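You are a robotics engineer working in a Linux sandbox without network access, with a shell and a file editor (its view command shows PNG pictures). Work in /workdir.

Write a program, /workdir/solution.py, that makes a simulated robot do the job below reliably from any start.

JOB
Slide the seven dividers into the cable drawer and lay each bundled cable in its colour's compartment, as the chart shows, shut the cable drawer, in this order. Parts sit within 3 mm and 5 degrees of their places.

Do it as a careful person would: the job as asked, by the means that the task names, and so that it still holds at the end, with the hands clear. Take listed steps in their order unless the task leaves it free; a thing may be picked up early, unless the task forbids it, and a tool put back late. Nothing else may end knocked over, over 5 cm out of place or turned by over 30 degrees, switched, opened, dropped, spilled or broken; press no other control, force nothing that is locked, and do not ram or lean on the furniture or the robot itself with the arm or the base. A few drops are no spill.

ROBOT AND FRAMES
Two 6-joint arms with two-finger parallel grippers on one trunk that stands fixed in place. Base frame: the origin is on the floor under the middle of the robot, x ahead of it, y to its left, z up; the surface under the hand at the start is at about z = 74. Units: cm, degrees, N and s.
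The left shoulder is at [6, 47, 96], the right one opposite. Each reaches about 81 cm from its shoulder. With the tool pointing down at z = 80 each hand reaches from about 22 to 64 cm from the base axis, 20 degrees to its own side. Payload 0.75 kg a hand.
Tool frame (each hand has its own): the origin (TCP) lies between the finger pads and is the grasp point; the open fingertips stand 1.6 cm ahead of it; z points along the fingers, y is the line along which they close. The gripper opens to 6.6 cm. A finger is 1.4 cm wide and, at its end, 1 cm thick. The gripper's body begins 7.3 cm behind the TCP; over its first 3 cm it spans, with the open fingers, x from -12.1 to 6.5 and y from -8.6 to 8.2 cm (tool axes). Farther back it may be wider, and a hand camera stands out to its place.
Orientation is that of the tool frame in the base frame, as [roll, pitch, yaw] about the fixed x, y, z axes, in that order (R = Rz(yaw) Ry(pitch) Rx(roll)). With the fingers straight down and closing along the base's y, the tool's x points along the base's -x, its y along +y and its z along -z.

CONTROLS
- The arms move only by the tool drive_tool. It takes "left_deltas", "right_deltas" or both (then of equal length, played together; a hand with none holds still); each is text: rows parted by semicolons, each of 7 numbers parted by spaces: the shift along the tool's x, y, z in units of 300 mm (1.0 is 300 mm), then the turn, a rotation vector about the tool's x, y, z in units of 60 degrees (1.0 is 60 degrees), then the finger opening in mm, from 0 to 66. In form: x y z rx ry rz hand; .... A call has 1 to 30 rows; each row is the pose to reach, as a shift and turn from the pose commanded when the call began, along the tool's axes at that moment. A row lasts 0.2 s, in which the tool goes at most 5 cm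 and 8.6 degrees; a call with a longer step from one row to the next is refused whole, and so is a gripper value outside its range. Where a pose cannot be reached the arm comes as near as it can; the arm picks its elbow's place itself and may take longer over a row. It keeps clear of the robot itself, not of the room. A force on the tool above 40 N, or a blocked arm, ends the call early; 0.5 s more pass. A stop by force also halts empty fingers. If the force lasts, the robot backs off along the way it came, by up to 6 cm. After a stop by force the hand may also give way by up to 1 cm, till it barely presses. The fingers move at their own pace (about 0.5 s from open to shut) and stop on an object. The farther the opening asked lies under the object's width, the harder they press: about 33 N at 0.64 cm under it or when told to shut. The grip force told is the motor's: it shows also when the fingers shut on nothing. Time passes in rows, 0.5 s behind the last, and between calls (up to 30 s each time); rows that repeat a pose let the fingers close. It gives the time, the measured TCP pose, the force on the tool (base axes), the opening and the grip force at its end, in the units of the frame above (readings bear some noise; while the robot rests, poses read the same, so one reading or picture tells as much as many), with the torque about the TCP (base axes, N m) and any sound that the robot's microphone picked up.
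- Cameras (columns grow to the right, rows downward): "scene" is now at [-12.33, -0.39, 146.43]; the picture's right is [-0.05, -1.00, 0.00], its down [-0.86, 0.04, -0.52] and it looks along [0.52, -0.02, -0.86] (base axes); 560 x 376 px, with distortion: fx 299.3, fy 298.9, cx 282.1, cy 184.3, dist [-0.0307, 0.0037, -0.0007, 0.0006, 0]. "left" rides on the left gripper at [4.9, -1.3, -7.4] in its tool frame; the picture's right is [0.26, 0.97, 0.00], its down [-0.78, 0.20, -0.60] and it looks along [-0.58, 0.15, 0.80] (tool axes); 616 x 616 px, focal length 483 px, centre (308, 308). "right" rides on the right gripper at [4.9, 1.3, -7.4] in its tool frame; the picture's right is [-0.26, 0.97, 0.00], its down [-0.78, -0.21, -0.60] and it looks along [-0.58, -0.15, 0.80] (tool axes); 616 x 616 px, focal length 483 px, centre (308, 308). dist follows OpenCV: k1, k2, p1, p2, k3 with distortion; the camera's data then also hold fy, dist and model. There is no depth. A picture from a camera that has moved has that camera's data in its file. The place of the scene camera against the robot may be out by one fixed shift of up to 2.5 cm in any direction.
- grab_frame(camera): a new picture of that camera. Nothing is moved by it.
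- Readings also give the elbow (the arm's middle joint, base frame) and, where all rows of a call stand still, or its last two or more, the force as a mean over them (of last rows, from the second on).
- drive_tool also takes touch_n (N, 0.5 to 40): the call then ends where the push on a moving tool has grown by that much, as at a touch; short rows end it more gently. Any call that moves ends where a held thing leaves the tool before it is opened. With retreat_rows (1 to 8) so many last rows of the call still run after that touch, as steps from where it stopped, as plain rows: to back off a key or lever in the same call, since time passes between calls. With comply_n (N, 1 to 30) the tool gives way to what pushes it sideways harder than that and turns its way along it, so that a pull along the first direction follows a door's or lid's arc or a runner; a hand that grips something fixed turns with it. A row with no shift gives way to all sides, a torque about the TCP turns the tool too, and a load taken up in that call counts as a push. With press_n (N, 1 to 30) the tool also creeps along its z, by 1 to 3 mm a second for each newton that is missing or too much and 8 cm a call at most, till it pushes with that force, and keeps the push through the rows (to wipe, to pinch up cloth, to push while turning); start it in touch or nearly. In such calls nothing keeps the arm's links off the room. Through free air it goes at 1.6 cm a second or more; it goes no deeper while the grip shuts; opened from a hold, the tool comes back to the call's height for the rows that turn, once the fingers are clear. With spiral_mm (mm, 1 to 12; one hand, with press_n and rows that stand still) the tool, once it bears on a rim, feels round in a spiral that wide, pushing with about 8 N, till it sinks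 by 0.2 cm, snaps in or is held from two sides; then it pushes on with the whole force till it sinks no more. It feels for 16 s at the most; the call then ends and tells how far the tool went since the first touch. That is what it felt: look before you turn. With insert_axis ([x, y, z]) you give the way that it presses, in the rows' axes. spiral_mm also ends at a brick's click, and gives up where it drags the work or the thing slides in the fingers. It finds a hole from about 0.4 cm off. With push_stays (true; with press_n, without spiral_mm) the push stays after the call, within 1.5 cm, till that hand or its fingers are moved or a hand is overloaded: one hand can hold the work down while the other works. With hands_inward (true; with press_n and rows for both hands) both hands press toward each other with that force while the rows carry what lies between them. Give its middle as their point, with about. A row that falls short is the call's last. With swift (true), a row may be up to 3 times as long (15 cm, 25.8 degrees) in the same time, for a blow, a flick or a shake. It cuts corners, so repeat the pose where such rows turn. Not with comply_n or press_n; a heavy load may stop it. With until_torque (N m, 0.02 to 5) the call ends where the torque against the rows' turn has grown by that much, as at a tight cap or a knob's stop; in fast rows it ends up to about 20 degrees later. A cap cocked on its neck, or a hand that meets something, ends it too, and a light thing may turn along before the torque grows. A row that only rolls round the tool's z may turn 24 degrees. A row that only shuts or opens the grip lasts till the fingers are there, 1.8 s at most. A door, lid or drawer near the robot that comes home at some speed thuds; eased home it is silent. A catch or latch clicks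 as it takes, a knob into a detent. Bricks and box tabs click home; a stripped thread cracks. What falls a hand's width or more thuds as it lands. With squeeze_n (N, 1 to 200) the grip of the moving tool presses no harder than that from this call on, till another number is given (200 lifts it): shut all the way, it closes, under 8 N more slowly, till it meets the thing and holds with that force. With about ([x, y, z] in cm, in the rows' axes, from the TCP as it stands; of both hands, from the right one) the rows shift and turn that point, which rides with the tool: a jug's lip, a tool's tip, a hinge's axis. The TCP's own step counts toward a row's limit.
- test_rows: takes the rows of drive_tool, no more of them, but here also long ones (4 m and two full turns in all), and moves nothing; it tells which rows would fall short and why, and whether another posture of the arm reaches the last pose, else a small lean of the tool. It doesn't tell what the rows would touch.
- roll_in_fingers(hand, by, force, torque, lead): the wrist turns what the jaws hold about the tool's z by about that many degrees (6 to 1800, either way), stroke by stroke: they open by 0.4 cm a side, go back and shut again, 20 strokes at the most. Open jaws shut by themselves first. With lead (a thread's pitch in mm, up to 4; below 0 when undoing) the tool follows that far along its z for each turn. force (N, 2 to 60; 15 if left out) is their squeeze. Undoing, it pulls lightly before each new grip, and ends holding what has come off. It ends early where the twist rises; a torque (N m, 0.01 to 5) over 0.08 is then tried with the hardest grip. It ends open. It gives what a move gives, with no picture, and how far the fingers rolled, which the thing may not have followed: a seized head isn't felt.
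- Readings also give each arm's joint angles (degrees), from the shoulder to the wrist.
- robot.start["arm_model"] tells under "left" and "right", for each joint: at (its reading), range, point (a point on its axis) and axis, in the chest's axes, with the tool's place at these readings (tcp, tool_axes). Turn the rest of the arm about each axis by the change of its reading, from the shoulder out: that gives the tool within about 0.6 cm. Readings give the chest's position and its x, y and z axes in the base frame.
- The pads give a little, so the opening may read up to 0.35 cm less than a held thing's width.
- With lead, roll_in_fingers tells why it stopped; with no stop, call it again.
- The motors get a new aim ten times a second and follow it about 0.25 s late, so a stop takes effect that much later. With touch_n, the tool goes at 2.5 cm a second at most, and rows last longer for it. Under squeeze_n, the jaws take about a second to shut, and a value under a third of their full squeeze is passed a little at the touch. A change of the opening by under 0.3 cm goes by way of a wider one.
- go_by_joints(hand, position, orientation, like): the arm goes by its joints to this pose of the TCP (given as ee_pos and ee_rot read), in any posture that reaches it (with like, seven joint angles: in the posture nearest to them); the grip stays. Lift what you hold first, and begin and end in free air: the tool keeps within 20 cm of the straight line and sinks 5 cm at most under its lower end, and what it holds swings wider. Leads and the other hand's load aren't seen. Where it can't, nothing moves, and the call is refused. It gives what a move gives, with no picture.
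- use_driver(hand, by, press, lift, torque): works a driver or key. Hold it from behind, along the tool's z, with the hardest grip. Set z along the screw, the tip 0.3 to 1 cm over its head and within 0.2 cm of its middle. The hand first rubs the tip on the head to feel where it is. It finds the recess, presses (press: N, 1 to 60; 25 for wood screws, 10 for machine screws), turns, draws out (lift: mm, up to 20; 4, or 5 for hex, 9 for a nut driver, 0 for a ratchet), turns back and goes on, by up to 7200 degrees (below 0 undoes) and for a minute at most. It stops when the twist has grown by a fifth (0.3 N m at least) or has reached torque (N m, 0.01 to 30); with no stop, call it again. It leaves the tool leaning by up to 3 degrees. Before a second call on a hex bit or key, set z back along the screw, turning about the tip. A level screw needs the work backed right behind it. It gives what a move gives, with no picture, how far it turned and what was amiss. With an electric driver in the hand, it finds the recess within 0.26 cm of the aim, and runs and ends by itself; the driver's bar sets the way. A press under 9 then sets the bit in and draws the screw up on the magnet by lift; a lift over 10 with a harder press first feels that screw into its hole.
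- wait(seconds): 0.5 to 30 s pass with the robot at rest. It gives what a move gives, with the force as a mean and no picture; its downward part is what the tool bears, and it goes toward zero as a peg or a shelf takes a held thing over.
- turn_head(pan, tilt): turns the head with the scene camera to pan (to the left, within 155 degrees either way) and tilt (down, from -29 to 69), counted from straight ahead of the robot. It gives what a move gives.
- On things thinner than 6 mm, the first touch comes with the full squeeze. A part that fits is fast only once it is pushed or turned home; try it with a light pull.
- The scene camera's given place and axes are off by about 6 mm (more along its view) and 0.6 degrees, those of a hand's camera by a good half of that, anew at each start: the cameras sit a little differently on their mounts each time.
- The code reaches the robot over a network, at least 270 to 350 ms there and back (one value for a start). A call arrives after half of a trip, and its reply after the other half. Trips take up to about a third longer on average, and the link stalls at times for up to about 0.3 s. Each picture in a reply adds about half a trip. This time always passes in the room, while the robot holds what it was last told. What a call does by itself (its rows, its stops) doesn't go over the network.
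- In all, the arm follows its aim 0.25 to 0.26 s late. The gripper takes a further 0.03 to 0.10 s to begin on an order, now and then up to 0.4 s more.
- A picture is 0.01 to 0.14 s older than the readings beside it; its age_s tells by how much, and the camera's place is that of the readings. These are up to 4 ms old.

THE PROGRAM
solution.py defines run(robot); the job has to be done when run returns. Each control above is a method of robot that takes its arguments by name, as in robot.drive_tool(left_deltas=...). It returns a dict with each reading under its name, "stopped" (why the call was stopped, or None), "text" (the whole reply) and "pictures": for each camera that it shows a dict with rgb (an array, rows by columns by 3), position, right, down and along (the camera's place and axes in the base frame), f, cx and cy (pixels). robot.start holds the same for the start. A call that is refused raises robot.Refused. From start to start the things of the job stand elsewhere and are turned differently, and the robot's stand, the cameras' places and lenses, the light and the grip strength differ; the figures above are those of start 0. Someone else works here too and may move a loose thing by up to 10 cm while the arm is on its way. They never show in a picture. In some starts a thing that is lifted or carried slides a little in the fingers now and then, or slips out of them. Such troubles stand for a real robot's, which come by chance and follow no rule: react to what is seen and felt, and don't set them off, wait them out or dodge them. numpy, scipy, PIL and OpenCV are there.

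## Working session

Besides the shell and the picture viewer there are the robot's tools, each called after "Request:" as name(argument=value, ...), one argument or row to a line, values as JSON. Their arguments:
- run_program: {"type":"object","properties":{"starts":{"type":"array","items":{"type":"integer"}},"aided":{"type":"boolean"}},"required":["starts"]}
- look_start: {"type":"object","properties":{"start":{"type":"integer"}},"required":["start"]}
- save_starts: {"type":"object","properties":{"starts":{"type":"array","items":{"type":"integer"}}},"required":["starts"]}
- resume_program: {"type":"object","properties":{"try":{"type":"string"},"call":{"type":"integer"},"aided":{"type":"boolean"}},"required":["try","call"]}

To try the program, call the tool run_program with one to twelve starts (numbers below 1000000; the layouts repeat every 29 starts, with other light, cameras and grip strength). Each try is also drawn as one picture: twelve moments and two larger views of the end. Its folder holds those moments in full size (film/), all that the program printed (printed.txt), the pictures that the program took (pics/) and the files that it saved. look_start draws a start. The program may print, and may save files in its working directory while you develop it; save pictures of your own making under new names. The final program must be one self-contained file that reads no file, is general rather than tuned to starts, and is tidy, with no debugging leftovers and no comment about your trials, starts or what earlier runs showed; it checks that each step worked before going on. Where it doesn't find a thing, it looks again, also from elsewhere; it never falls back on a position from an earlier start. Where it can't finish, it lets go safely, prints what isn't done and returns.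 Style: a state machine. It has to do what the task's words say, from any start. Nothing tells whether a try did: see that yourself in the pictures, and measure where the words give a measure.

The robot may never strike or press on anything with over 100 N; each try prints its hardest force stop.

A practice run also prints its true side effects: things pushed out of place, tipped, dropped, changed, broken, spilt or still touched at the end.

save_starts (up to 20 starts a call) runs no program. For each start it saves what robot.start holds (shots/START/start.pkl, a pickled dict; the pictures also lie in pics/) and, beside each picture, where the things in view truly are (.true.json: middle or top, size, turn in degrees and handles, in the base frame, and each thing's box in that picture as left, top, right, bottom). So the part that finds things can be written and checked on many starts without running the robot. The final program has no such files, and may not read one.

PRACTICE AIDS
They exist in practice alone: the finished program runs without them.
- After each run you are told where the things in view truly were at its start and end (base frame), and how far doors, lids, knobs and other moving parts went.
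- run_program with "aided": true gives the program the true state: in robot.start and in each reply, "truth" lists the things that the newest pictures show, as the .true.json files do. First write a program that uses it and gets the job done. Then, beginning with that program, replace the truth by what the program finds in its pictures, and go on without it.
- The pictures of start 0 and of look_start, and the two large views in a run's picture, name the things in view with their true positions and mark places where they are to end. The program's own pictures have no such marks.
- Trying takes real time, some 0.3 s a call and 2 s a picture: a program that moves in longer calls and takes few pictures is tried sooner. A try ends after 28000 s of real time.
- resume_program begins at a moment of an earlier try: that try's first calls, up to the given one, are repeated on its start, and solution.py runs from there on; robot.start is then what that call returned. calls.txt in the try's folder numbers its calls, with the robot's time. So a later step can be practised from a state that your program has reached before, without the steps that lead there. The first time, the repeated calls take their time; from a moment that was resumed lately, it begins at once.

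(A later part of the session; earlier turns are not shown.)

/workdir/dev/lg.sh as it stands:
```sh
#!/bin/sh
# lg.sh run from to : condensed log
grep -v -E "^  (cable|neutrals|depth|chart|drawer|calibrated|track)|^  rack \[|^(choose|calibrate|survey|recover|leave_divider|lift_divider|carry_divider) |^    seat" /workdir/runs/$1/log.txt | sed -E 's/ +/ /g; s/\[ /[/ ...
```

Request:
run_program(
  starts=[2002,2003,2005,2006,2008,2009,2011,2012,2014,2015,2017,2018],
)

```text
start 2002: the program ran to its end; ended at 1092 s after 485 calls; force stops 0; side effects: none; picture: runs/043_start2002/film.png
truly, at the start (base frame, cm): divider middle [40.6, -40.8, 76.6], turned -114.0 degrees; divider middle [39.4, -43.6, 76.6], turned -114.0 degrees; divider middle [38.1, -46.4, 76.6], turned -114.0 degrees; divider middle [36.9, -49.3, 76.6], turned -114.0 degrees; divider middle [35.6, -52.1, 76.6], turned -114.0 degrees; divider middle [34.4, -54.9, 76.6], turned -114.0 degrees; divider middle [33.1, -57.8, 76.6], turned -114.0 degrees; bundled cable middle [31.6, -6.9, 75.1], turned -160.0 degrees; bundled cable middle [34.1, -33.4, 75.1], turned 179.0 degrees; bundled cable middle [39.0, 34.7, 75.1], turned -146.0 degrees; bundled cable middle [28.8, -16.8, 75.1], turned -90.0 degrees; bundled cable middle [43.7, -5.5, 75.1], turned -101.0 degrees; bundled cable middle [34.8, 21.2, 75.1], turned -93.0 degrees; bundled cable middle [37.7, -15.0, 75.1], turned -173.0 degrees; bundled cable middle [27.4, 7.4, 75.1], turned 71.0 degrees; cable drawer middle [53.4, -16.5, 77.1], slid to 17.0 (shut 0.0, open 17.0)
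truly, at the end (base frame, cm): bundled cable middle [71.8, -37.5, 76.9], turned -179.0 degrees; cable drawer middle [70.4, -16.5, 77.1], slid to -0.0 (shut 0.0, open 17.0); slotted block middle [36.9, -49.3, 74.9], turned -115.0 degrees; gadget plug middle [44.5, 54.7, 74.4], turned -90.0 degrees; e-reader middle [59.0, 57.3, 81.3], turned -90.0 degrees
truly, parts that move: cable drawer slides from 0 (shut) to 170 (open) mm: 170 at the start, -0 to 170 on the way, -0 at the end
Done.

start 2003: the program ran to its end; ended at 1013 s after 455 calls; force stops 0; side effects: none; picture: runs/043_start2003/film.png
truly, at the start (base frame, cm): divider middle [36.4, -31.4, 76.6], turned -82.0 degrees; divider middle [36.8, -34.5, 76.6], turned -82.0 degrees; divider middle [37.3, -37.5, 76.6], turned -82.0 degrees; divider middle [37.7, -40.6, 76.6], turned -82.0 degrees; divider middle [38.2, -43.7, 76.6], turned -82.0 degrees; divider middle [38.7, -46.7, 76.6], turned -82.0 degrees; divider middle [39.1, -49.8, 76.6], turned -82.0 degrees; bundled cable middle [38.7, -5.6, 75.1], turned -167.0 degrees; bundled cable middle [38.5, -21.6, 75.1], turned -17.0 degrees; bundled cable middle [38.3, 29.7, 75.1], turned 7.0 degrees; bundled cable middle [35.4, -11.5, 75.1], turned -177.0 degrees; bundled cable middle [40.2, 5.5, 75.1], turned -21.0 degrees; bundled cable middle [29.2, 12.8, 75.1], turned 82.0 degrees; bundled cable middle [39.7, 18.7, 75.1], turned -58.0 degrees; bundled cable middle [45.2, 40.2, 75.1], turned 158.0 degrees; cable drawer middle [53.4, -6.5, 77.1], slid to 17.0 (shut 0.0, open 17.0)
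truly, at the end (base frame, cm): bundled cable middle [71.9, -27.1, 76.9], turned -179.0 degrees; cable drawer middle [70.4, -6.5, 77.1], slid to -0.0 (shut 0.0, open 17.0); slotted block middle [37.6, -40.0, 74.9], turned -83.0 degrees; gadget plug middle [44.5, 64.7, 74.4], turned -90.0 degrees
truly, parts that move: cable drawer slides from 0 (shut) to 170 (open) mm: 170 at the start, -0 to 170 on the way, -0 at the end
Done.

start 2005: the program ran to its end; ended at 1116 s after 494 calls; force stops 0; side effects: none; picture: runs/043_start2005/film.png
truly, at the start (base frame, cm): divider middle [36.8, -29.1, 76.6], turned -83.0 degrees; divider middle [37.2, -32.2, 76.6], turned -83.0 degrees; divider middle [37.6, -35.2, 76.6], turned -83.0 degrees; divider middle [37.9, -38.3, 76.6], turned -83.0 degrees; divider middle [38.3, -41.4, 76.6], turned -83.0 degrees; divider middle [38.7, -44.5, 76.6], turned -83.0 degrees; divider middle [39.1, -47.5, 76.6], turned -83.0 degrees; bundled cable middle [44.4, -12.8, 75.1], turned 176.0 degrees; bundled cable middle [49.3, -25.7, 75.1], turned 94.0 degrees; bundled cable middle [45.3, 37.5, 75.1], turned -130.0 degrees; bundled cable middle [36.5, -21.9, 75.1], turned 172.0 degrees; bundled cable middle [38.4, 12.3, 75.1], turned 44.0 degrees; bundled cable middle [35.3, 24.1, 75.1], turned -1.0 degrees; bundled cable middle [38.8, -4.4, 75.1], turned -163.0 degrees; bundled cable middle [49.5, 7.6, 75.1], turned 91.0 degrees; cable drawer middle [58.4, -11.5, 77.1], slid to 17.0 (shut 0.0, open 17.0)
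truly, at the end (base frame, cm): divider middle [77.2, 6.5, 77.8], turned 90.0 degrees; divider middle [77.3, 0.6, 77.8], turned -90.0 degrees; bundled cable middle [77.2, -32.7, 76.9], turned -179.0 degrees; cable drawer middle [75.4, -11.5, 77.1], slid to -0.0 (shut 0.0, open 17.0); slotted block middle [37.9, -37.7, 74.9], turned -85.0 degrees; gadget plug middle [49.5, 59.7, 74.4], turned -90.0 degrees
truly, parts that move: cable drawer slides from 0 (shut) to 170 (open) mm: 170 at the start, -0 to 170 on the way, -0 at the end
Done.

start 2006: the program ran to its end; ended at 1094 s after 509 calls; force stops 1, the hardest at 40 N; side effects: none; picture: runs/043_start2006/film.png
truly, at the start (base frame, cm): divider middle [41.2, -15.8, 76.6], turned -103.0 degrees; divider middle [40.5, -18.9, 76.6], turned -103.0 degrees; divider middle [39.8, -21.9, 76.6], turned -103.0 degrees; divider middle [39.1, -24.9, 76.6], turned -103.0 degrees; divider middle [38.5, -27.9, 76.6], turned -103.0 degrees; divider middle [37.8, -31.0, 76.6], turned -103.0 degrees; divider middle [37.1, -34.0, 76.6], turned -103.0 degrees; bundled cable middle [46.1, 7.8, 75.1], turned 8.0 degrees; bundled cable middle [36.7, -6.5, 75.1], turned -162.0 degrees; bundled cable middle [34.9, 39.3, 75.1], turned 136.0 degrees; bundled cable middle [34.9, 8.4, 75.1], turned 109.0 degrees; bundled cable middle [41.3, 22.8, 75.1], turned 3.0 degrees; bundled cable middle [49.3, 44.4, 75.1], turned 14.0 degrees; bundled cable middle [45.6, 15.4, 75.1], turned -169.0 degrees; bundled cable middle [43.0, 29.1, 75.1], turned -15.0 degrees; cable drawer middle [58.4, 8.5, 77.1], slid to 17.0 (shut 0.0, open 17.0)
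truly, at the end (base frame, cm): 
truly, parts that move: cable drawer slides from 0 (shut) to 170 (open) mm: 170 at the start, -0 to 170 on the way, -0 at the end
Done.

start 2008: the program ran to its end; ended at 1040 s after 460 calls; force stops 0; side effects: none; picture: runs/043_start2008/film.png
truly, at the start (base frame, cm): divider middle [34.9, -30.5, 76.6], turned -81.0 degrees; divider middle [35.5, -33.6, 76.6], turned -81.0 degrees; divider middle [36.0, -36.6, 76.6], turned -81.0 degrees; divider middle [36.5, -39.7, 76.6], turned -81.0 degrees; divider middle [37.0, -42.7, 76.6], turned -81.0 degrees; divider middle [37.5, -45.8, 76.6], turned -81.0 degrees; divider middle [38.0, -48.9, 76.6], turned -81.0 degrees; bundled cable middle [38.3, -1.2, 75.1], turned 35.0 degrees; bundled cable middle [31.9, -18.6, 75.1], turned -13.0 degrees; bundled cable middle [34.9, 36.0, 75.1], turned 158.0 degrees; bundled cable middle [43.2, -18.8, 75.1], turned -107.0 degrees; bundled cable middle [36.0, 11.8, 75.1], turned 29.0 degrees; bundled cable middle [34.8, 23.1, 75.1], turned 101.0 degrees; bundled cable middle [27.7, -5.4, 75.1], turned -100.0 degrees; bundled cable middle [54.3, 29.8, 75.1], turned 154.0 degrees; cable drawer middle [53.4, -6.5, 77.1], slid to 17.0 (shut 0.0, open 17.0)
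truly, at the end (base frame, cm): bundled cable middle [71.8, -27.0, 76.9], turned -180.0 degrees; cable drawer middle [70.4, -6.5, 77.1], slid to -0.0 (shut 0.0, open 17.0); slotted block middle [36.4, -38.6, 74.9], turned -83.0 degrees; gadget plug middle [44.5, 64.7, 74.4], turned -90.0 degrees
truly, parts that move: cable drawer slides from 0 (shut) to 170 (open) mm: 170 at the start, -0 to 170 on the way, -0 at the end
Done.

start 2009: the program ran to its end; ended at 1065 s after 481 calls; force stops 0; side effects: none; picture: runs/043_start2009/film.png
truly, at the start (base frame, cm): divider middle [36.3, -20.0, 76.6], turned -97.0 degrees; divider middle [36.0, -23.1, 76.6], turned -97.0 degrees; divider middle [35.6, -26.1, 76.6], turned -97.0 degrees; divider middle [35.2, -29.2, 76.6], turned -97.0 degrees; divider middle [34.8, -32.3, 76.6], turned -97.0 degrees; divider middle [34.5, -35.4, 76.6], turned -97.0 degrees; divider middle [34.1, -38.5, 76.6], turned -97.0 degrees; bundled cable middle [29.9, 13.0, 75.1], turned -131.0 degrees; bundled cable middle [32.0, -10.3, 75.1], turned 28.0 degrees; bundled cable middle [31.0, 49.3, 75.1], turned -6.0 degrees; bundled cable middle [34.0, 2.4, 75.1], turned -1.0 degrees; bundled cable middle [41.9, 15.5, 75.1], turned 137.0 degrees; bundled cable middle [32.6, 31.3, 75.1], turned -5.0 degrees; bundled cable middle [49.8, 38.3, 75.1], turned -113.0 degrees; bundled cable middle [39.4, 25.0, 75.1], turned -2.0 degrees; cable drawer middle [53.4, 3.5, 77.1], slid to 17.0 (shut 0.0, open 17.0)
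truly, at the end (base frame, cm): divider middle [72.3, 21.5, 77.8], turned 90.0 degrees; bundled cable middle [71.5, 24.5, 76.9], turned 0.0 degrees; bundled cable middle [72.3, 18.3, 76.9], turned -1.0 degrees; bundled cable middle [71.8, -17.5, 76.9], turned 1.0 degrees; cable drawer middle [70.4, 3.5, 77.1], slid to -0.0 (shut 0.0, open 17.0); slotted block middle [35.2, -29.1, 74.9], turned -96.0 degrees
truly, parts that move: cable drawer slides from 0 (shut) to 170 (open) mm: 170 at the start, -0 to 170 on the way, -0 at the end
Done.

start 2011: the program ran to its end; ended at 967 s after 449 calls; force stops 0; side effects: none; picture: runs/043_start2011/film.png
truly, at the start (base frame, cm): divider middle [32.4, -19.3, 76.6], turned -65.0 degrees; divider middle [33.7, -22.1, 76.6], turned -65.0 degrees; divider middle [35.0, -24.9, 76.6], turned -65.0 degrees; divider middle [36.4, -27.7, 76.6], turned -65.0 degrees; divider middle [37.7, -30.5, 76.6], turned -65.0 degrees; divider middle [39.0, -33.3, 76.6], turned -65.0 degrees; divider middle [40.4, -36.1, 76.6], turned -65.0 degrees; bundled cable middle [37.5, 5.5, 75.1], turned -11.0 degrees; bundled cable middle [36.1, -10.1, 75.1], turned -13.0 degrees; bundled cable middle [41.8, 45.7, 75.1], turned 160.0 degrees; bundled cable middle [32.2, -2.8, 75.1], turned 173.0 degrees; bundled cable middle [40.9, 15.9, 75.1], turned 177.0 degrees; bundled cable middle [33.4, 37.5, 75.1], turned -11.0 degrees; bundled cable middle [28.4, 13.8, 75.1], turned 97.0 degrees; bundled cable middle [31.8, 25.5, 75.1], turned 38.0 degrees; cable drawer middle [53.4, 3.5, 77.1], slid to 17.0 (shut 0.0, open 17.0)
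truly, at the end (base frame, cm): bundled cable middle [71.8, -17.8, 76.9], turned -1.0 degrees; cable drawer middle [70.4, 3.5, 77.1], slid to -0.0 (shut 0.0, open 17.0); slotted block middle [36.4, -27.7, 74.9], turned -65.0 degrees
truly, parts that move: cable drawer slides from 0 (shut) to 170 (open) mm: 170 at the start, -0 to 170 on the way, -0 at the end
Done.

start 2012: the program ran to its end; ended at 1006 s after 452 calls; force stops 0; side effects: none; picture: runs/043_start2012/film.png
truly, at the start (base frame, cm): divider middle [36.1, -10.2, 76.6], turned -78.0 degrees; divider middle [36.8, -13.2, 76.6], turned -78.0 degrees; divider middle [37.4, -16.2, 76.6], turned -78.0 degrees; divider middle [38.1, -19.3, 76.6], turned -78.0 degrees; divider middle [38.7, -22.3, 76.6], turned -78.0 degrees; divider middle [39.4, -25.3, 76.6], turned -78.0 degrees; divider middle [40.0, -28.4, 76.6], turned -78.0 degrees; bundled cable middle [28.6, 18.7, 75.1], turned -68.0 degrees; bundled cable middle [40.8, -2.9, 75.1], turned -176.0 degrees; bundled cable middle [46.4, 44.2, 75.1], turned -76.0 degrees; bundled cable middle [35.6, 5.4, 75.1], turned -136.0 degrees; bundled cable middle [43.6, 53.9, 75.1], turned 16.0 degrees; bundled cable middle [30.4, 32.3, 75.1], turned -18.0 degrees; bundled cable middle [38.9, 16.2, 75.1], turned -148.0 degrees; bundled cable middle [34.8, 46.6, 75.1], turned 176.0 degrees; cable drawer middle [53.4, 13.5, 77.1], slid to 17.0 (shut 0.0, open 17.0)
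truly, at the end (base frame, cm): bundled cable middle [71.9, -7.4, 76.9], turned 179.0 degrees; cable drawer middle [70.4, 13.5, 77.1], slid to -0.0 (shut 0.0, open 17.0); slotted block middle [38.1, -19.7, 74.9], turned -78.0 degrees
truly, parts that move: cable drawer slides from 0 (shut) to 170 (open) mm: 170 at the start, -0 to 170 on the way, -0 at the end
Done.

start 2014: the program ran to its end; ended at 985 s after 467 calls; force stops 1, the hardest at 40 N; side effects: none; picture: runs/043_start2014/film.png
truly, at the start (base frame, cm): divider middle [42.4, -36.9, 76.6], turned -85.0 degrees; divider middle [42.7, -39.9, 76.6], turned -85.0 degrees; divider middle [43.0, -43.0, 76.6], turned -85.0 degrees; divider middle [43.3, -46.1, 76.6], turned -85.0 degrees; divider middle [43.6, -49.2, 76.6], turned -85.0 degrees; divider middle [43.9, -52.3, 76.6], turned -85.0 degrees; divider middle [44.2, -55.4, 76.6], turned -85.0 degrees; bundled cable middle [41.5, -6.9, 75.1], turned -60.0 degrees; bundled cable middle [42.5, -28.8, 75.1], turned -21.0 degrees; bundled cable middle [41.8, 35.7, 75.1], turned -169.0 degrees; bundled cable middle [34.8, -19.0, 75.1], turned -8.0 degrees; bundled cable middle [30.1, 7.2, 75.1], turned 82.0 degrees; bundled cable middle [51.2, 26.1, 75.1], turned -22.0 degrees; bundled cable middle [36.9, 5.4, 75.1], turned -80.0 degrees; bundled cable middle [47.5, 10.4, 75.1], turned 101.0 degrees; cable drawer middle [58.4, -11.5, 77.1], slid to 17.0 (shut 0.0, open 17.0)
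truly, at the end (base frame, cm): divider middle [77.2, 0.5, 77.8], turned -90.0 degrees; divider middle [77.2, -5.5, 77.8], turned -90.0 degrees; divider middle [77.2, -11.5, 77.8], turned -90.0 degrees; divider middle [77.2, -17.5, 77.8], turned -90.0 degrees; divider middle [77.2, -23.5, 77.8], turned -90.0 degrees; divider middle [77.2, -29.5, 77.8], turned -90.0 degrees; divider middle [77.2, 6.5, 77.8], turned 90.0 degrees; bundled cable middle [76.3, -31.9, 76.9], turned -179.0 degrees; cable drawer middle [75.4, -11.5, 77.1], slid to -0.0 (shut 0.0, open 17.0); slotted block middle [43.4, -45.9, 74.9], turned -87.0 degrees; gadget plug middle [49.5, 59.7, 74.4], turned -90.0 degrees
truly, parts that move: cable drawer slides from 0 (shut) to 170 (open) mm: 170 at the start, -0 to 170 on the way, -0 at the end
take_cable: the left hand lost what it held
Done.

start 2015: the program ran to its end; ended at 1473 s after 620 calls; force stops 0; side effects: none; picture: runs/043_start2015/film.png
truly, at the start (base frame, cm): divider middle [36.3, -28.4, 76.6], turned -87.0 degrees; divider middle [36.4, -31.5, 76.6], turned -87.0 degrees; divider middle [36.6, -34.6, 76.6], turned -87.0 degrees; divider middle [36.7, -37.7, 76.6], turned -87.0 degrees; divider middle [36.9, -40.8, 76.6], turned -87.0 degrees; divider middle [37.0, -43.9, 76.6], turned -87.0 degrees; divider middle [37.1, -46.9, 76.6], turned -87.0 degrees; bundled cable middle [39.9, 8.4, 75.1], turned -139.0 degrees; bundled cable middle [29.3, -8.3, 75.1], turned 62.0 degrees; bundled cable middle [31.4, 31.5, 75.1], turned 16.0 degrees; bundled cable middle [35.3, -22.8, 75.1], turned 177.0 degrees; bundled cable middle [40.8, 44.3, 75.1], turned 7.0 degrees; bundled cable middle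 [32.7, 23.8, 75.1], turned 18.0 degrees; bundled cable middle [34.4, 0.5, 75.1], turned 175.0 degrees; bundled cable middle [51.7, 21.4, 75.1], turned 150.0 degrees; cable drawer middle [53.4, -6.5, 77.1], slid to 17.0 (shut 0.0, open 17.0)
truly, at the end (base frame, cm): divider middle [55.2, -0.5, 77.8], turned -90.0 degrees; divider middle [55.2, -6.5, 77.8], turned -90.0 degrees; divider middle [55.3, -12.5, 77.8], turned -90.0 degrees; divider middle [55.2, -18.5, 77.8], turned -90.0 degrees; divider middle [55.2, -24.5, 77.8], turned -90.0 degrees; divider middle [55.2, 11.5, 77.8], turned -90.0 degrees; divider middle [55.3, 5.5, 77.8], turned 90.0 degrees; bundled cable middle [55.0, 14.8, 76.9], turned -178.0 degrees; bundled cable middle [54.8, 8.7, 76.9], turned -179.0 degrees; bundled cable middle [55.1, 2.4, 76.9], turned 0.0 degrees; bundled cable middle [35.3, -22.8, 75.1], turned 177.0 degrees; bundled cable middle [55.4, -9.4, 76.9], turned -1.0 degrees; bundled cable middle [55.1, -15.8, 76.9], turned 0.0 degrees; bundled cable middle [54.5, -21.8, 76.9], turned -1.0 degrees; bundled cable middle [55.4, -27.7, 76.9], turned -175.0 degrees; cable drawer middle [53.4, -6.5, 77.1], slid to 17.0 (shut 0.0, open 17.0)
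truly, parts that move: cable drawer slides from 0 (shut) to 170 (open) mm: 170 at the start, 95.8 to 170 on the way, 170 at the end
take_cable: the fingers missed the cable
take_cable: the fingers missed the cable
take_cable: the fingers missed the cable
take_cable: no cable can be reached
take_cable: no cable can be reached
take_cable: no cable can be reached
make_room: no cable can be reached
make_room: no cable can be reached
make_room: no cable can be reached
make_room: no cable can be reached
make_room: no cable can be reached
make_room: no cable can be reached
make_room: no cable can be reached
make_room: no cable can be reached
make_room: no cable can be reached
make_room: no cable can be reached
make_room: no cable can be reached
make_room: no cable can be reached
Not done: the blue cable, shutting the drawer

start 2017: the program ran to its end; ended at 1049 s after 477 calls; force stops 0; side effects: none; picture: runs/043_start2017/film.png
truly, at the start (base frame, cm): divider middle [33.6, -21.6, 76.6], turned -75.0 degrees; divider middle [34.4, -24.6, 76.6], turned -75.0 degrees; divider middle [35.2, -27.6, 76.6], turned -75.0 degrees; divider middle [36.0, -30.6, 76.6], turned -75.0 degrees; divider middle [36.8, -33.6, 76.6], turned -75.0 degrees; divider middle [37.6, -36.5, 76.6], turned -75.0 degrees; divider middle [38.4, -39.5, 76.6], turned -75.0 degrees; bundled cable middle [32.8, -6.6, 75.1], turned -168.0 degrees; bundled cable middle [29.5, 4.4, 75.1], turned -58.0 degrees; bundled cable middle [34.1, 30.4, 75.1], turned 147.0 degrees; bundled cable middle [40.2, -14.4, 75.1], turned 174.0 degrees; bundled cable middle [41.2, 13.1, 75.1], turned 48.0 degrees; bundled cable middle [29.7, 16.9, 75.1], turned -100.0 degrees; bundled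 cable middle [43.6, -4.3, 75.1], turned -105.0 degrees; bundled cable middle [40.7, 43.2, 75.1], turned 122.0 degrees; cable drawer middle [53.4, -6.5, 77.1], slid to 17.0 (shut 0.0, open 17.0)
truly, at the end (base frame, cm): bundled cable middle [71.7, -27.7, 76.9], turned -1.0 degrees; cable drawer middle [70.4, -6.5, 77.1], slid to -0.0 (shut 0.0, open 17.0); slotted block middle [35.9, -30.7, 74.9], turned -75.0 degrees; gadget plug middle [44.4, 64.7, 74.4], turned -90.0 degrees
truly, parts that move: cable drawer slides from 0 (shut) to 170 (open) mm: 170 at the start, -0 to 170 on the way, -0 at the end
lift_divider: the right hand lost what it held
Done.

start 2018: the program ran to its end; ended at 964 s after 425 calls; force stops 0; side effects: none; picture: runs/043_start2018/film.png
truly, at the start (base frame, cm): divider middle [40.4, -32.1, 76.6], turned -116.0 degrees; divider middle [39.0, -34.9, 76.6], turned -116.0 degrees; divider middle [37.7, -37.7, 76.6], turned -116.0 degrees; divider middle [36.3, -40.5, 76.6], turned -116.0 degrees; divider middle [35.0, -43.3, 76.6], turned -116.0 degrees; divider middle [33.6, -46.0, 76.6], turned -116.0 degrees; divider middle [32.3, -48.8, 76.6], turned -116.0 degrees; bundled cable middle [40.5, -5.7, 75.1], turned -178.0 degrees; bundled cable middle [37.0, -20.6, 75.1], turned -150.0 degrees; bundled cable middle [32.6, 39.0, 75.1], turned -86.0 degrees; bundled cable middle [31.6, -11.3, 75.1], turned -10.0 degrees; bundled cable middle [38.1, 40.7, 75.1], turned 89.0 degrees; bundled cable middle [30.8, 10.1, 75.1], turned 114.0 degrees; bundled cable middle [31.8, 1.2, 75.1], turned 176.0 degrees; bundled cable middle [41.2, 10.1, 75.1], turned -56.0 degrees; cable drawer middle [53.4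, -6.5, 77.1], slid to 17.0 (shut 0.0, open 17.0)
truly, at the end (base frame, cm): 
truly, parts that move: cable drawer slides from 0 (shut) to 170 (open) mm: 170 at the start, 26.1 to 170 on the way, 26.1 at the end
Done.
```

```bash
cd /workdir && sh dev/lg.sh 043_start2015 1 2000 150 | grep -E -A4 "plan blue" | head -40; for s in 2006 2014; do echo == $s; sh dev/lg.sh 043_start$s 1 2000 150 | grep -B5 -A4 -E '!!.*force|SETBACK'; done
```

```text
== 2006
check_cable 495 1052.8
 CABLE red right [0.2 -0.2 1.] 0.53 true None
shut 497 1054.9
 at start [-0.19 0.04 0.02 -0.11 -0.4 -0.03] [0.13 0.04 0.14] [-2.9 3.8 4.3]
 felt 0.4 -0.05351584650974391 [-22. 11.2 9.7]
 !! 504 drive_tool stopped in row 8 (left hand): the force on the tool passed its limit at 40 N 
 felt 0.8 -0.11098170004802468 [5.9 -5.6 -2.1]
 slid 17.0 short 0.11098170004802468 F [5.9 -5.6 -2.1]
 route 1.8 0 28 [1.74 10.33]
 anchored 507 False [-1.38 0.37 0.01 0.36 0.26 -1.77]
== 2014
 plan grey left [0. -0.33] [0.77 0. -0.64] 4.8 spot None
 sight grey 322 [-0.2 -0.1 1.] 0.74 true None
 hand [-0.09 0.05 -0.04 -0.21 0.01 -0.07]
 gap 2.17
 !! 326 drive_tool stopped in row 4 (left hand): the held thing left the tool
SETBACK take_cable the left hand lost what it held 326
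 anchored 332 False [-1.43 0.1 0.03 0.79 0.25 -1.94]
 [0.19 0.12]] [0.9 0.88]
take_cable 334 678.7
 plan grey left [0. -0.33] [0.77 0. -0.64] 4.8 spot None
--
 CABLE red right [-0.8 0.6 -2.] 0.52 true None
shut 455 948.2
 at start [-0.29 -0.2 0.01 0.36 -0.42 -0.06] [0.17 -0.2 0.23] [-3.6 -4.1 5.]
 felt 0.4 -0.04462748638256883 [-14.7 -8. 5.9]
 felt 0.8 0.06612072594221946 [-21.1 -9. 8.7]
 !! 462 drive_tool stopped in row 11 (right hand): the force on the tool passed its limit at 40 N 
 felt 1.2000000000000002 0.009722077432640861 [7.6 4.2 -1.7]
 slid 17.0 short -0.009722077432640861 F [7.6 4.2 -1.7]
 route 1.8 0 25 [1.72 10.53]
 anchored 465 False [0.55 0.81 0.01 -0.29 0.26 0.45]
```

```bash
cd /workdir && ls && ls src && wc -l src/*.py && sh dev/lg.sh 043_start2015 1 2000 170 | grep -n -B6 -A3 SETBACK | head -150
```

```text
__pycache__
dev
keep
pics
runs
shots
solution.py
src
start0
a_head.py
b_kin.py
c_shapes.py
c_z_room.py
d_vision.py
e_drawer.py
f_divider.py
f_z_colour.py
f_zz_scene.py
f_zzz_stray.py
g_arm.py
h_dividers.py
i_cables.py
j_job.py
    76 src/a_head.py
    46 src/b_kin.py
    84 src/c_shapes.py
    64 src/c_z_room.py
   155 src/d_vision.py
    82 src/e_drawer.py
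    63 src/f_divider.py
   179 src/f_z_colour.py
    94 src/f_zz_scene.py
   116 src/f_zzz_stray.py
   333 src/g_arm.py
   268 src/h_dividers.py
   125 src/i_cables.py
   690 src/j_job.py
  2375 total
283- CABLE yellow right [0.3 -0.3 1.] 0.8 true None
284-take_cable 400 882.2
285- plan red left [0. -0.42] [0.42 0. -0.91] 3.7 spot [35.66 0.]
286- sight red 403 [0.9 0.2 1.] 0.8 true None
287- hand [-1.35 0.51 -0.81 -0.04 -1.95 -1.4]
288- gap 0.0
289:SETBACK take_cable the fingers missed the cable 406
290-reopen 412 911.0
291- at start [0.1 0.09 -0.13 -0.26 0.07 -0.09] [-0.15 0.09 0.06] [1.5 1.2 3.6]
292- felt 0.4 -0.22655578765475032 [12.6 8.4 -6.]
--
300- slid 0.0 short -1.1198558274835524 F [20.5 7.2 -2.8]
301-take_cable 426 956.4
302- plan red left [0. -0.45] [0.26 0. -0.97] 3.7 spot [35.66 0.]
303- sight red 429 [0.3 0.1 0.] 0.74 true None
304- hand [-0.92 0.37 -0.77 -0. -1.32 -0.28]
305- gap 0.0
306:SETBACK take_cable the fingers missed the cable 432
307-take_cable 438 985.0
308- plan red left [0. -0.45] [0.26 0. -0.97] 4.8 spot [35.66 0.]
309- sight red 440 [0.5 0.1 0.] 0.72 true None
310- hand [-0.95 -0.24 -0.92 0.48 -1.3 0.01]
311- gap 0.0
312:SETBACK take_cable the fingers missed the cable 443
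313-reopen 449 1010.1
314- at start [0.11 -0.11 -0.06 0.02 0.14 -0.27] [-0.13 -0.11 -0.] [1.9 1.5 4.1]
315- felt 0.4 -0.13758148654530356 [13.2 8.3 -4.4]
--
345- CABLE red right [0.4 -0.3 7.] 0.57 true None
346-take_cable 495 1134.8
347-make_room 495 1134.8
348- at start [-0.4 0.24 0.02 -0.23 -0.41 0.34] [0.24 0.24 0.32] [-4.7 -5.5 4.5]
349- slid 8.0 short 0.5290034752859335 F [-10.3 -7.3 4.9]
350-take_cable 500 1152.7
351:SETBACK take_cable no cable can be reached 500
352-reopen 506 1167.4
353- route 1.8 1 19 [10.19 0.12]
354- at start [0.04 0.02 -0.06 -0.15 0.2 -0.34] [-0.07 0.02 0.03] [2.5 1.5 4.5]
--
363- slid 0.0 short -1.3005547393921995 F [16.7 4.4 2.8]
364-take_cable 521 1216.9
365-make_room 521 1216.9
366- at start [-0.27 0.46 0.08 -0.5 -0.1 0.29] [0.22 0.46 0.18] [-5. -6.2 4.6]
367- slid 8.0 short 0.4688192651468613 F [-11.1 -5.3 4.]
368-take_cable 526 1235.0
369:SETBACK take_cable no cable can be reached 526
370-reopen 532 1249.8
371- route 1.8 1 21 [10.22 0.12]
372- at start [0.53 -0.33 0.28 0.31 0.52 -0.54] [-0.27 -0.33 -0.53] [1.6 0.6 4.]
--
381- slid 0.0 short -1.3622245638044483 F [8.7 -2.1 10.]
382-take_cable 547 1301.1
383-make_room 547 1301.1
384- at start [-0.09 0.19 0.03 0.01 0.11 -0.04] [0.08 0.19 0.06] [-2.8 -6.1 3.9]
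385- slid 8.0 short 0.36421386463704974 F [-11. -8. 4.5]
386-take_cable 552 1319.4
387:SETBACK take_cable no cable can be reached 552
388-reopen 558 1334.3
389- at start [-0.02 -0. -0.03 -0.17 0.1 0.08] [0. -0. 0.04] [2. 2.3 4.3]
390- felt 0.4 -0.2952925746398522 [11.7 7.3 -3.2]
--
395- felt 2.4 1.2130604959348443 [14.3 4.5 -3.6]
396- felt 2.8000000000000003 1.3520177135524358 [13.7 5.7 -1.6]
397- felt 3.2 1.4075964755099757 [15.3 6.2 7.8]
398- slid 0.0 short -1.4075964755099757 F [15.3 6.2 7.8]
399-take_cable 573 1381.1
400-make_room 573 1381.1
401:SETBACK make_room no cable can be reached 573
402-take_cable 578 1391.6
403-make_room 578 1391.6
404:SETBACK make_room no cable can be reached 578
405-take_cable 582 1398.4
406-make_room 582 1398.4
407:SETBACK make_room no cable can be reached 582
408-take_cable 586 1405.2
409-make_room 586 1405.2
410:SETBACK make_room no cable can be reached 586
411-take_cable 590 1412.5
412-make_room 590 1412.5
413:SETBACK make_room no cable can be reached 590
414-take_cable 594 1420.2
415-make_room 594 1420.2
416:SETBACK make_room no cable can be reached 594
417-take_cable 598 1427.9
418-make_room 598 1427.9
419:SETBACK make_room no cable can be reached 598
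420-take_cable 602 1435.4
421-make_room 602 1435.4
422:SETBACK make_room no cable can be reached 602
423-take_cable 606 1443.2
424-make_room 606 1443.2
425:SETBACK make_room no cable can be reached 606
426-take_cable 610 1450.8
427-make_room 610 1450.8
428:SETBACK make_room no cable can be reached 610
429-take_cable 614 1458.7
430-make_room 614 1458.7
431:SETBACK make_room no cable can be reached 614
432-take_cable 618 1466.6
433-make_room 618 1466.6
434:SETBACK make_room no cable can be reached 618
435-give_up 620 1472.8
```

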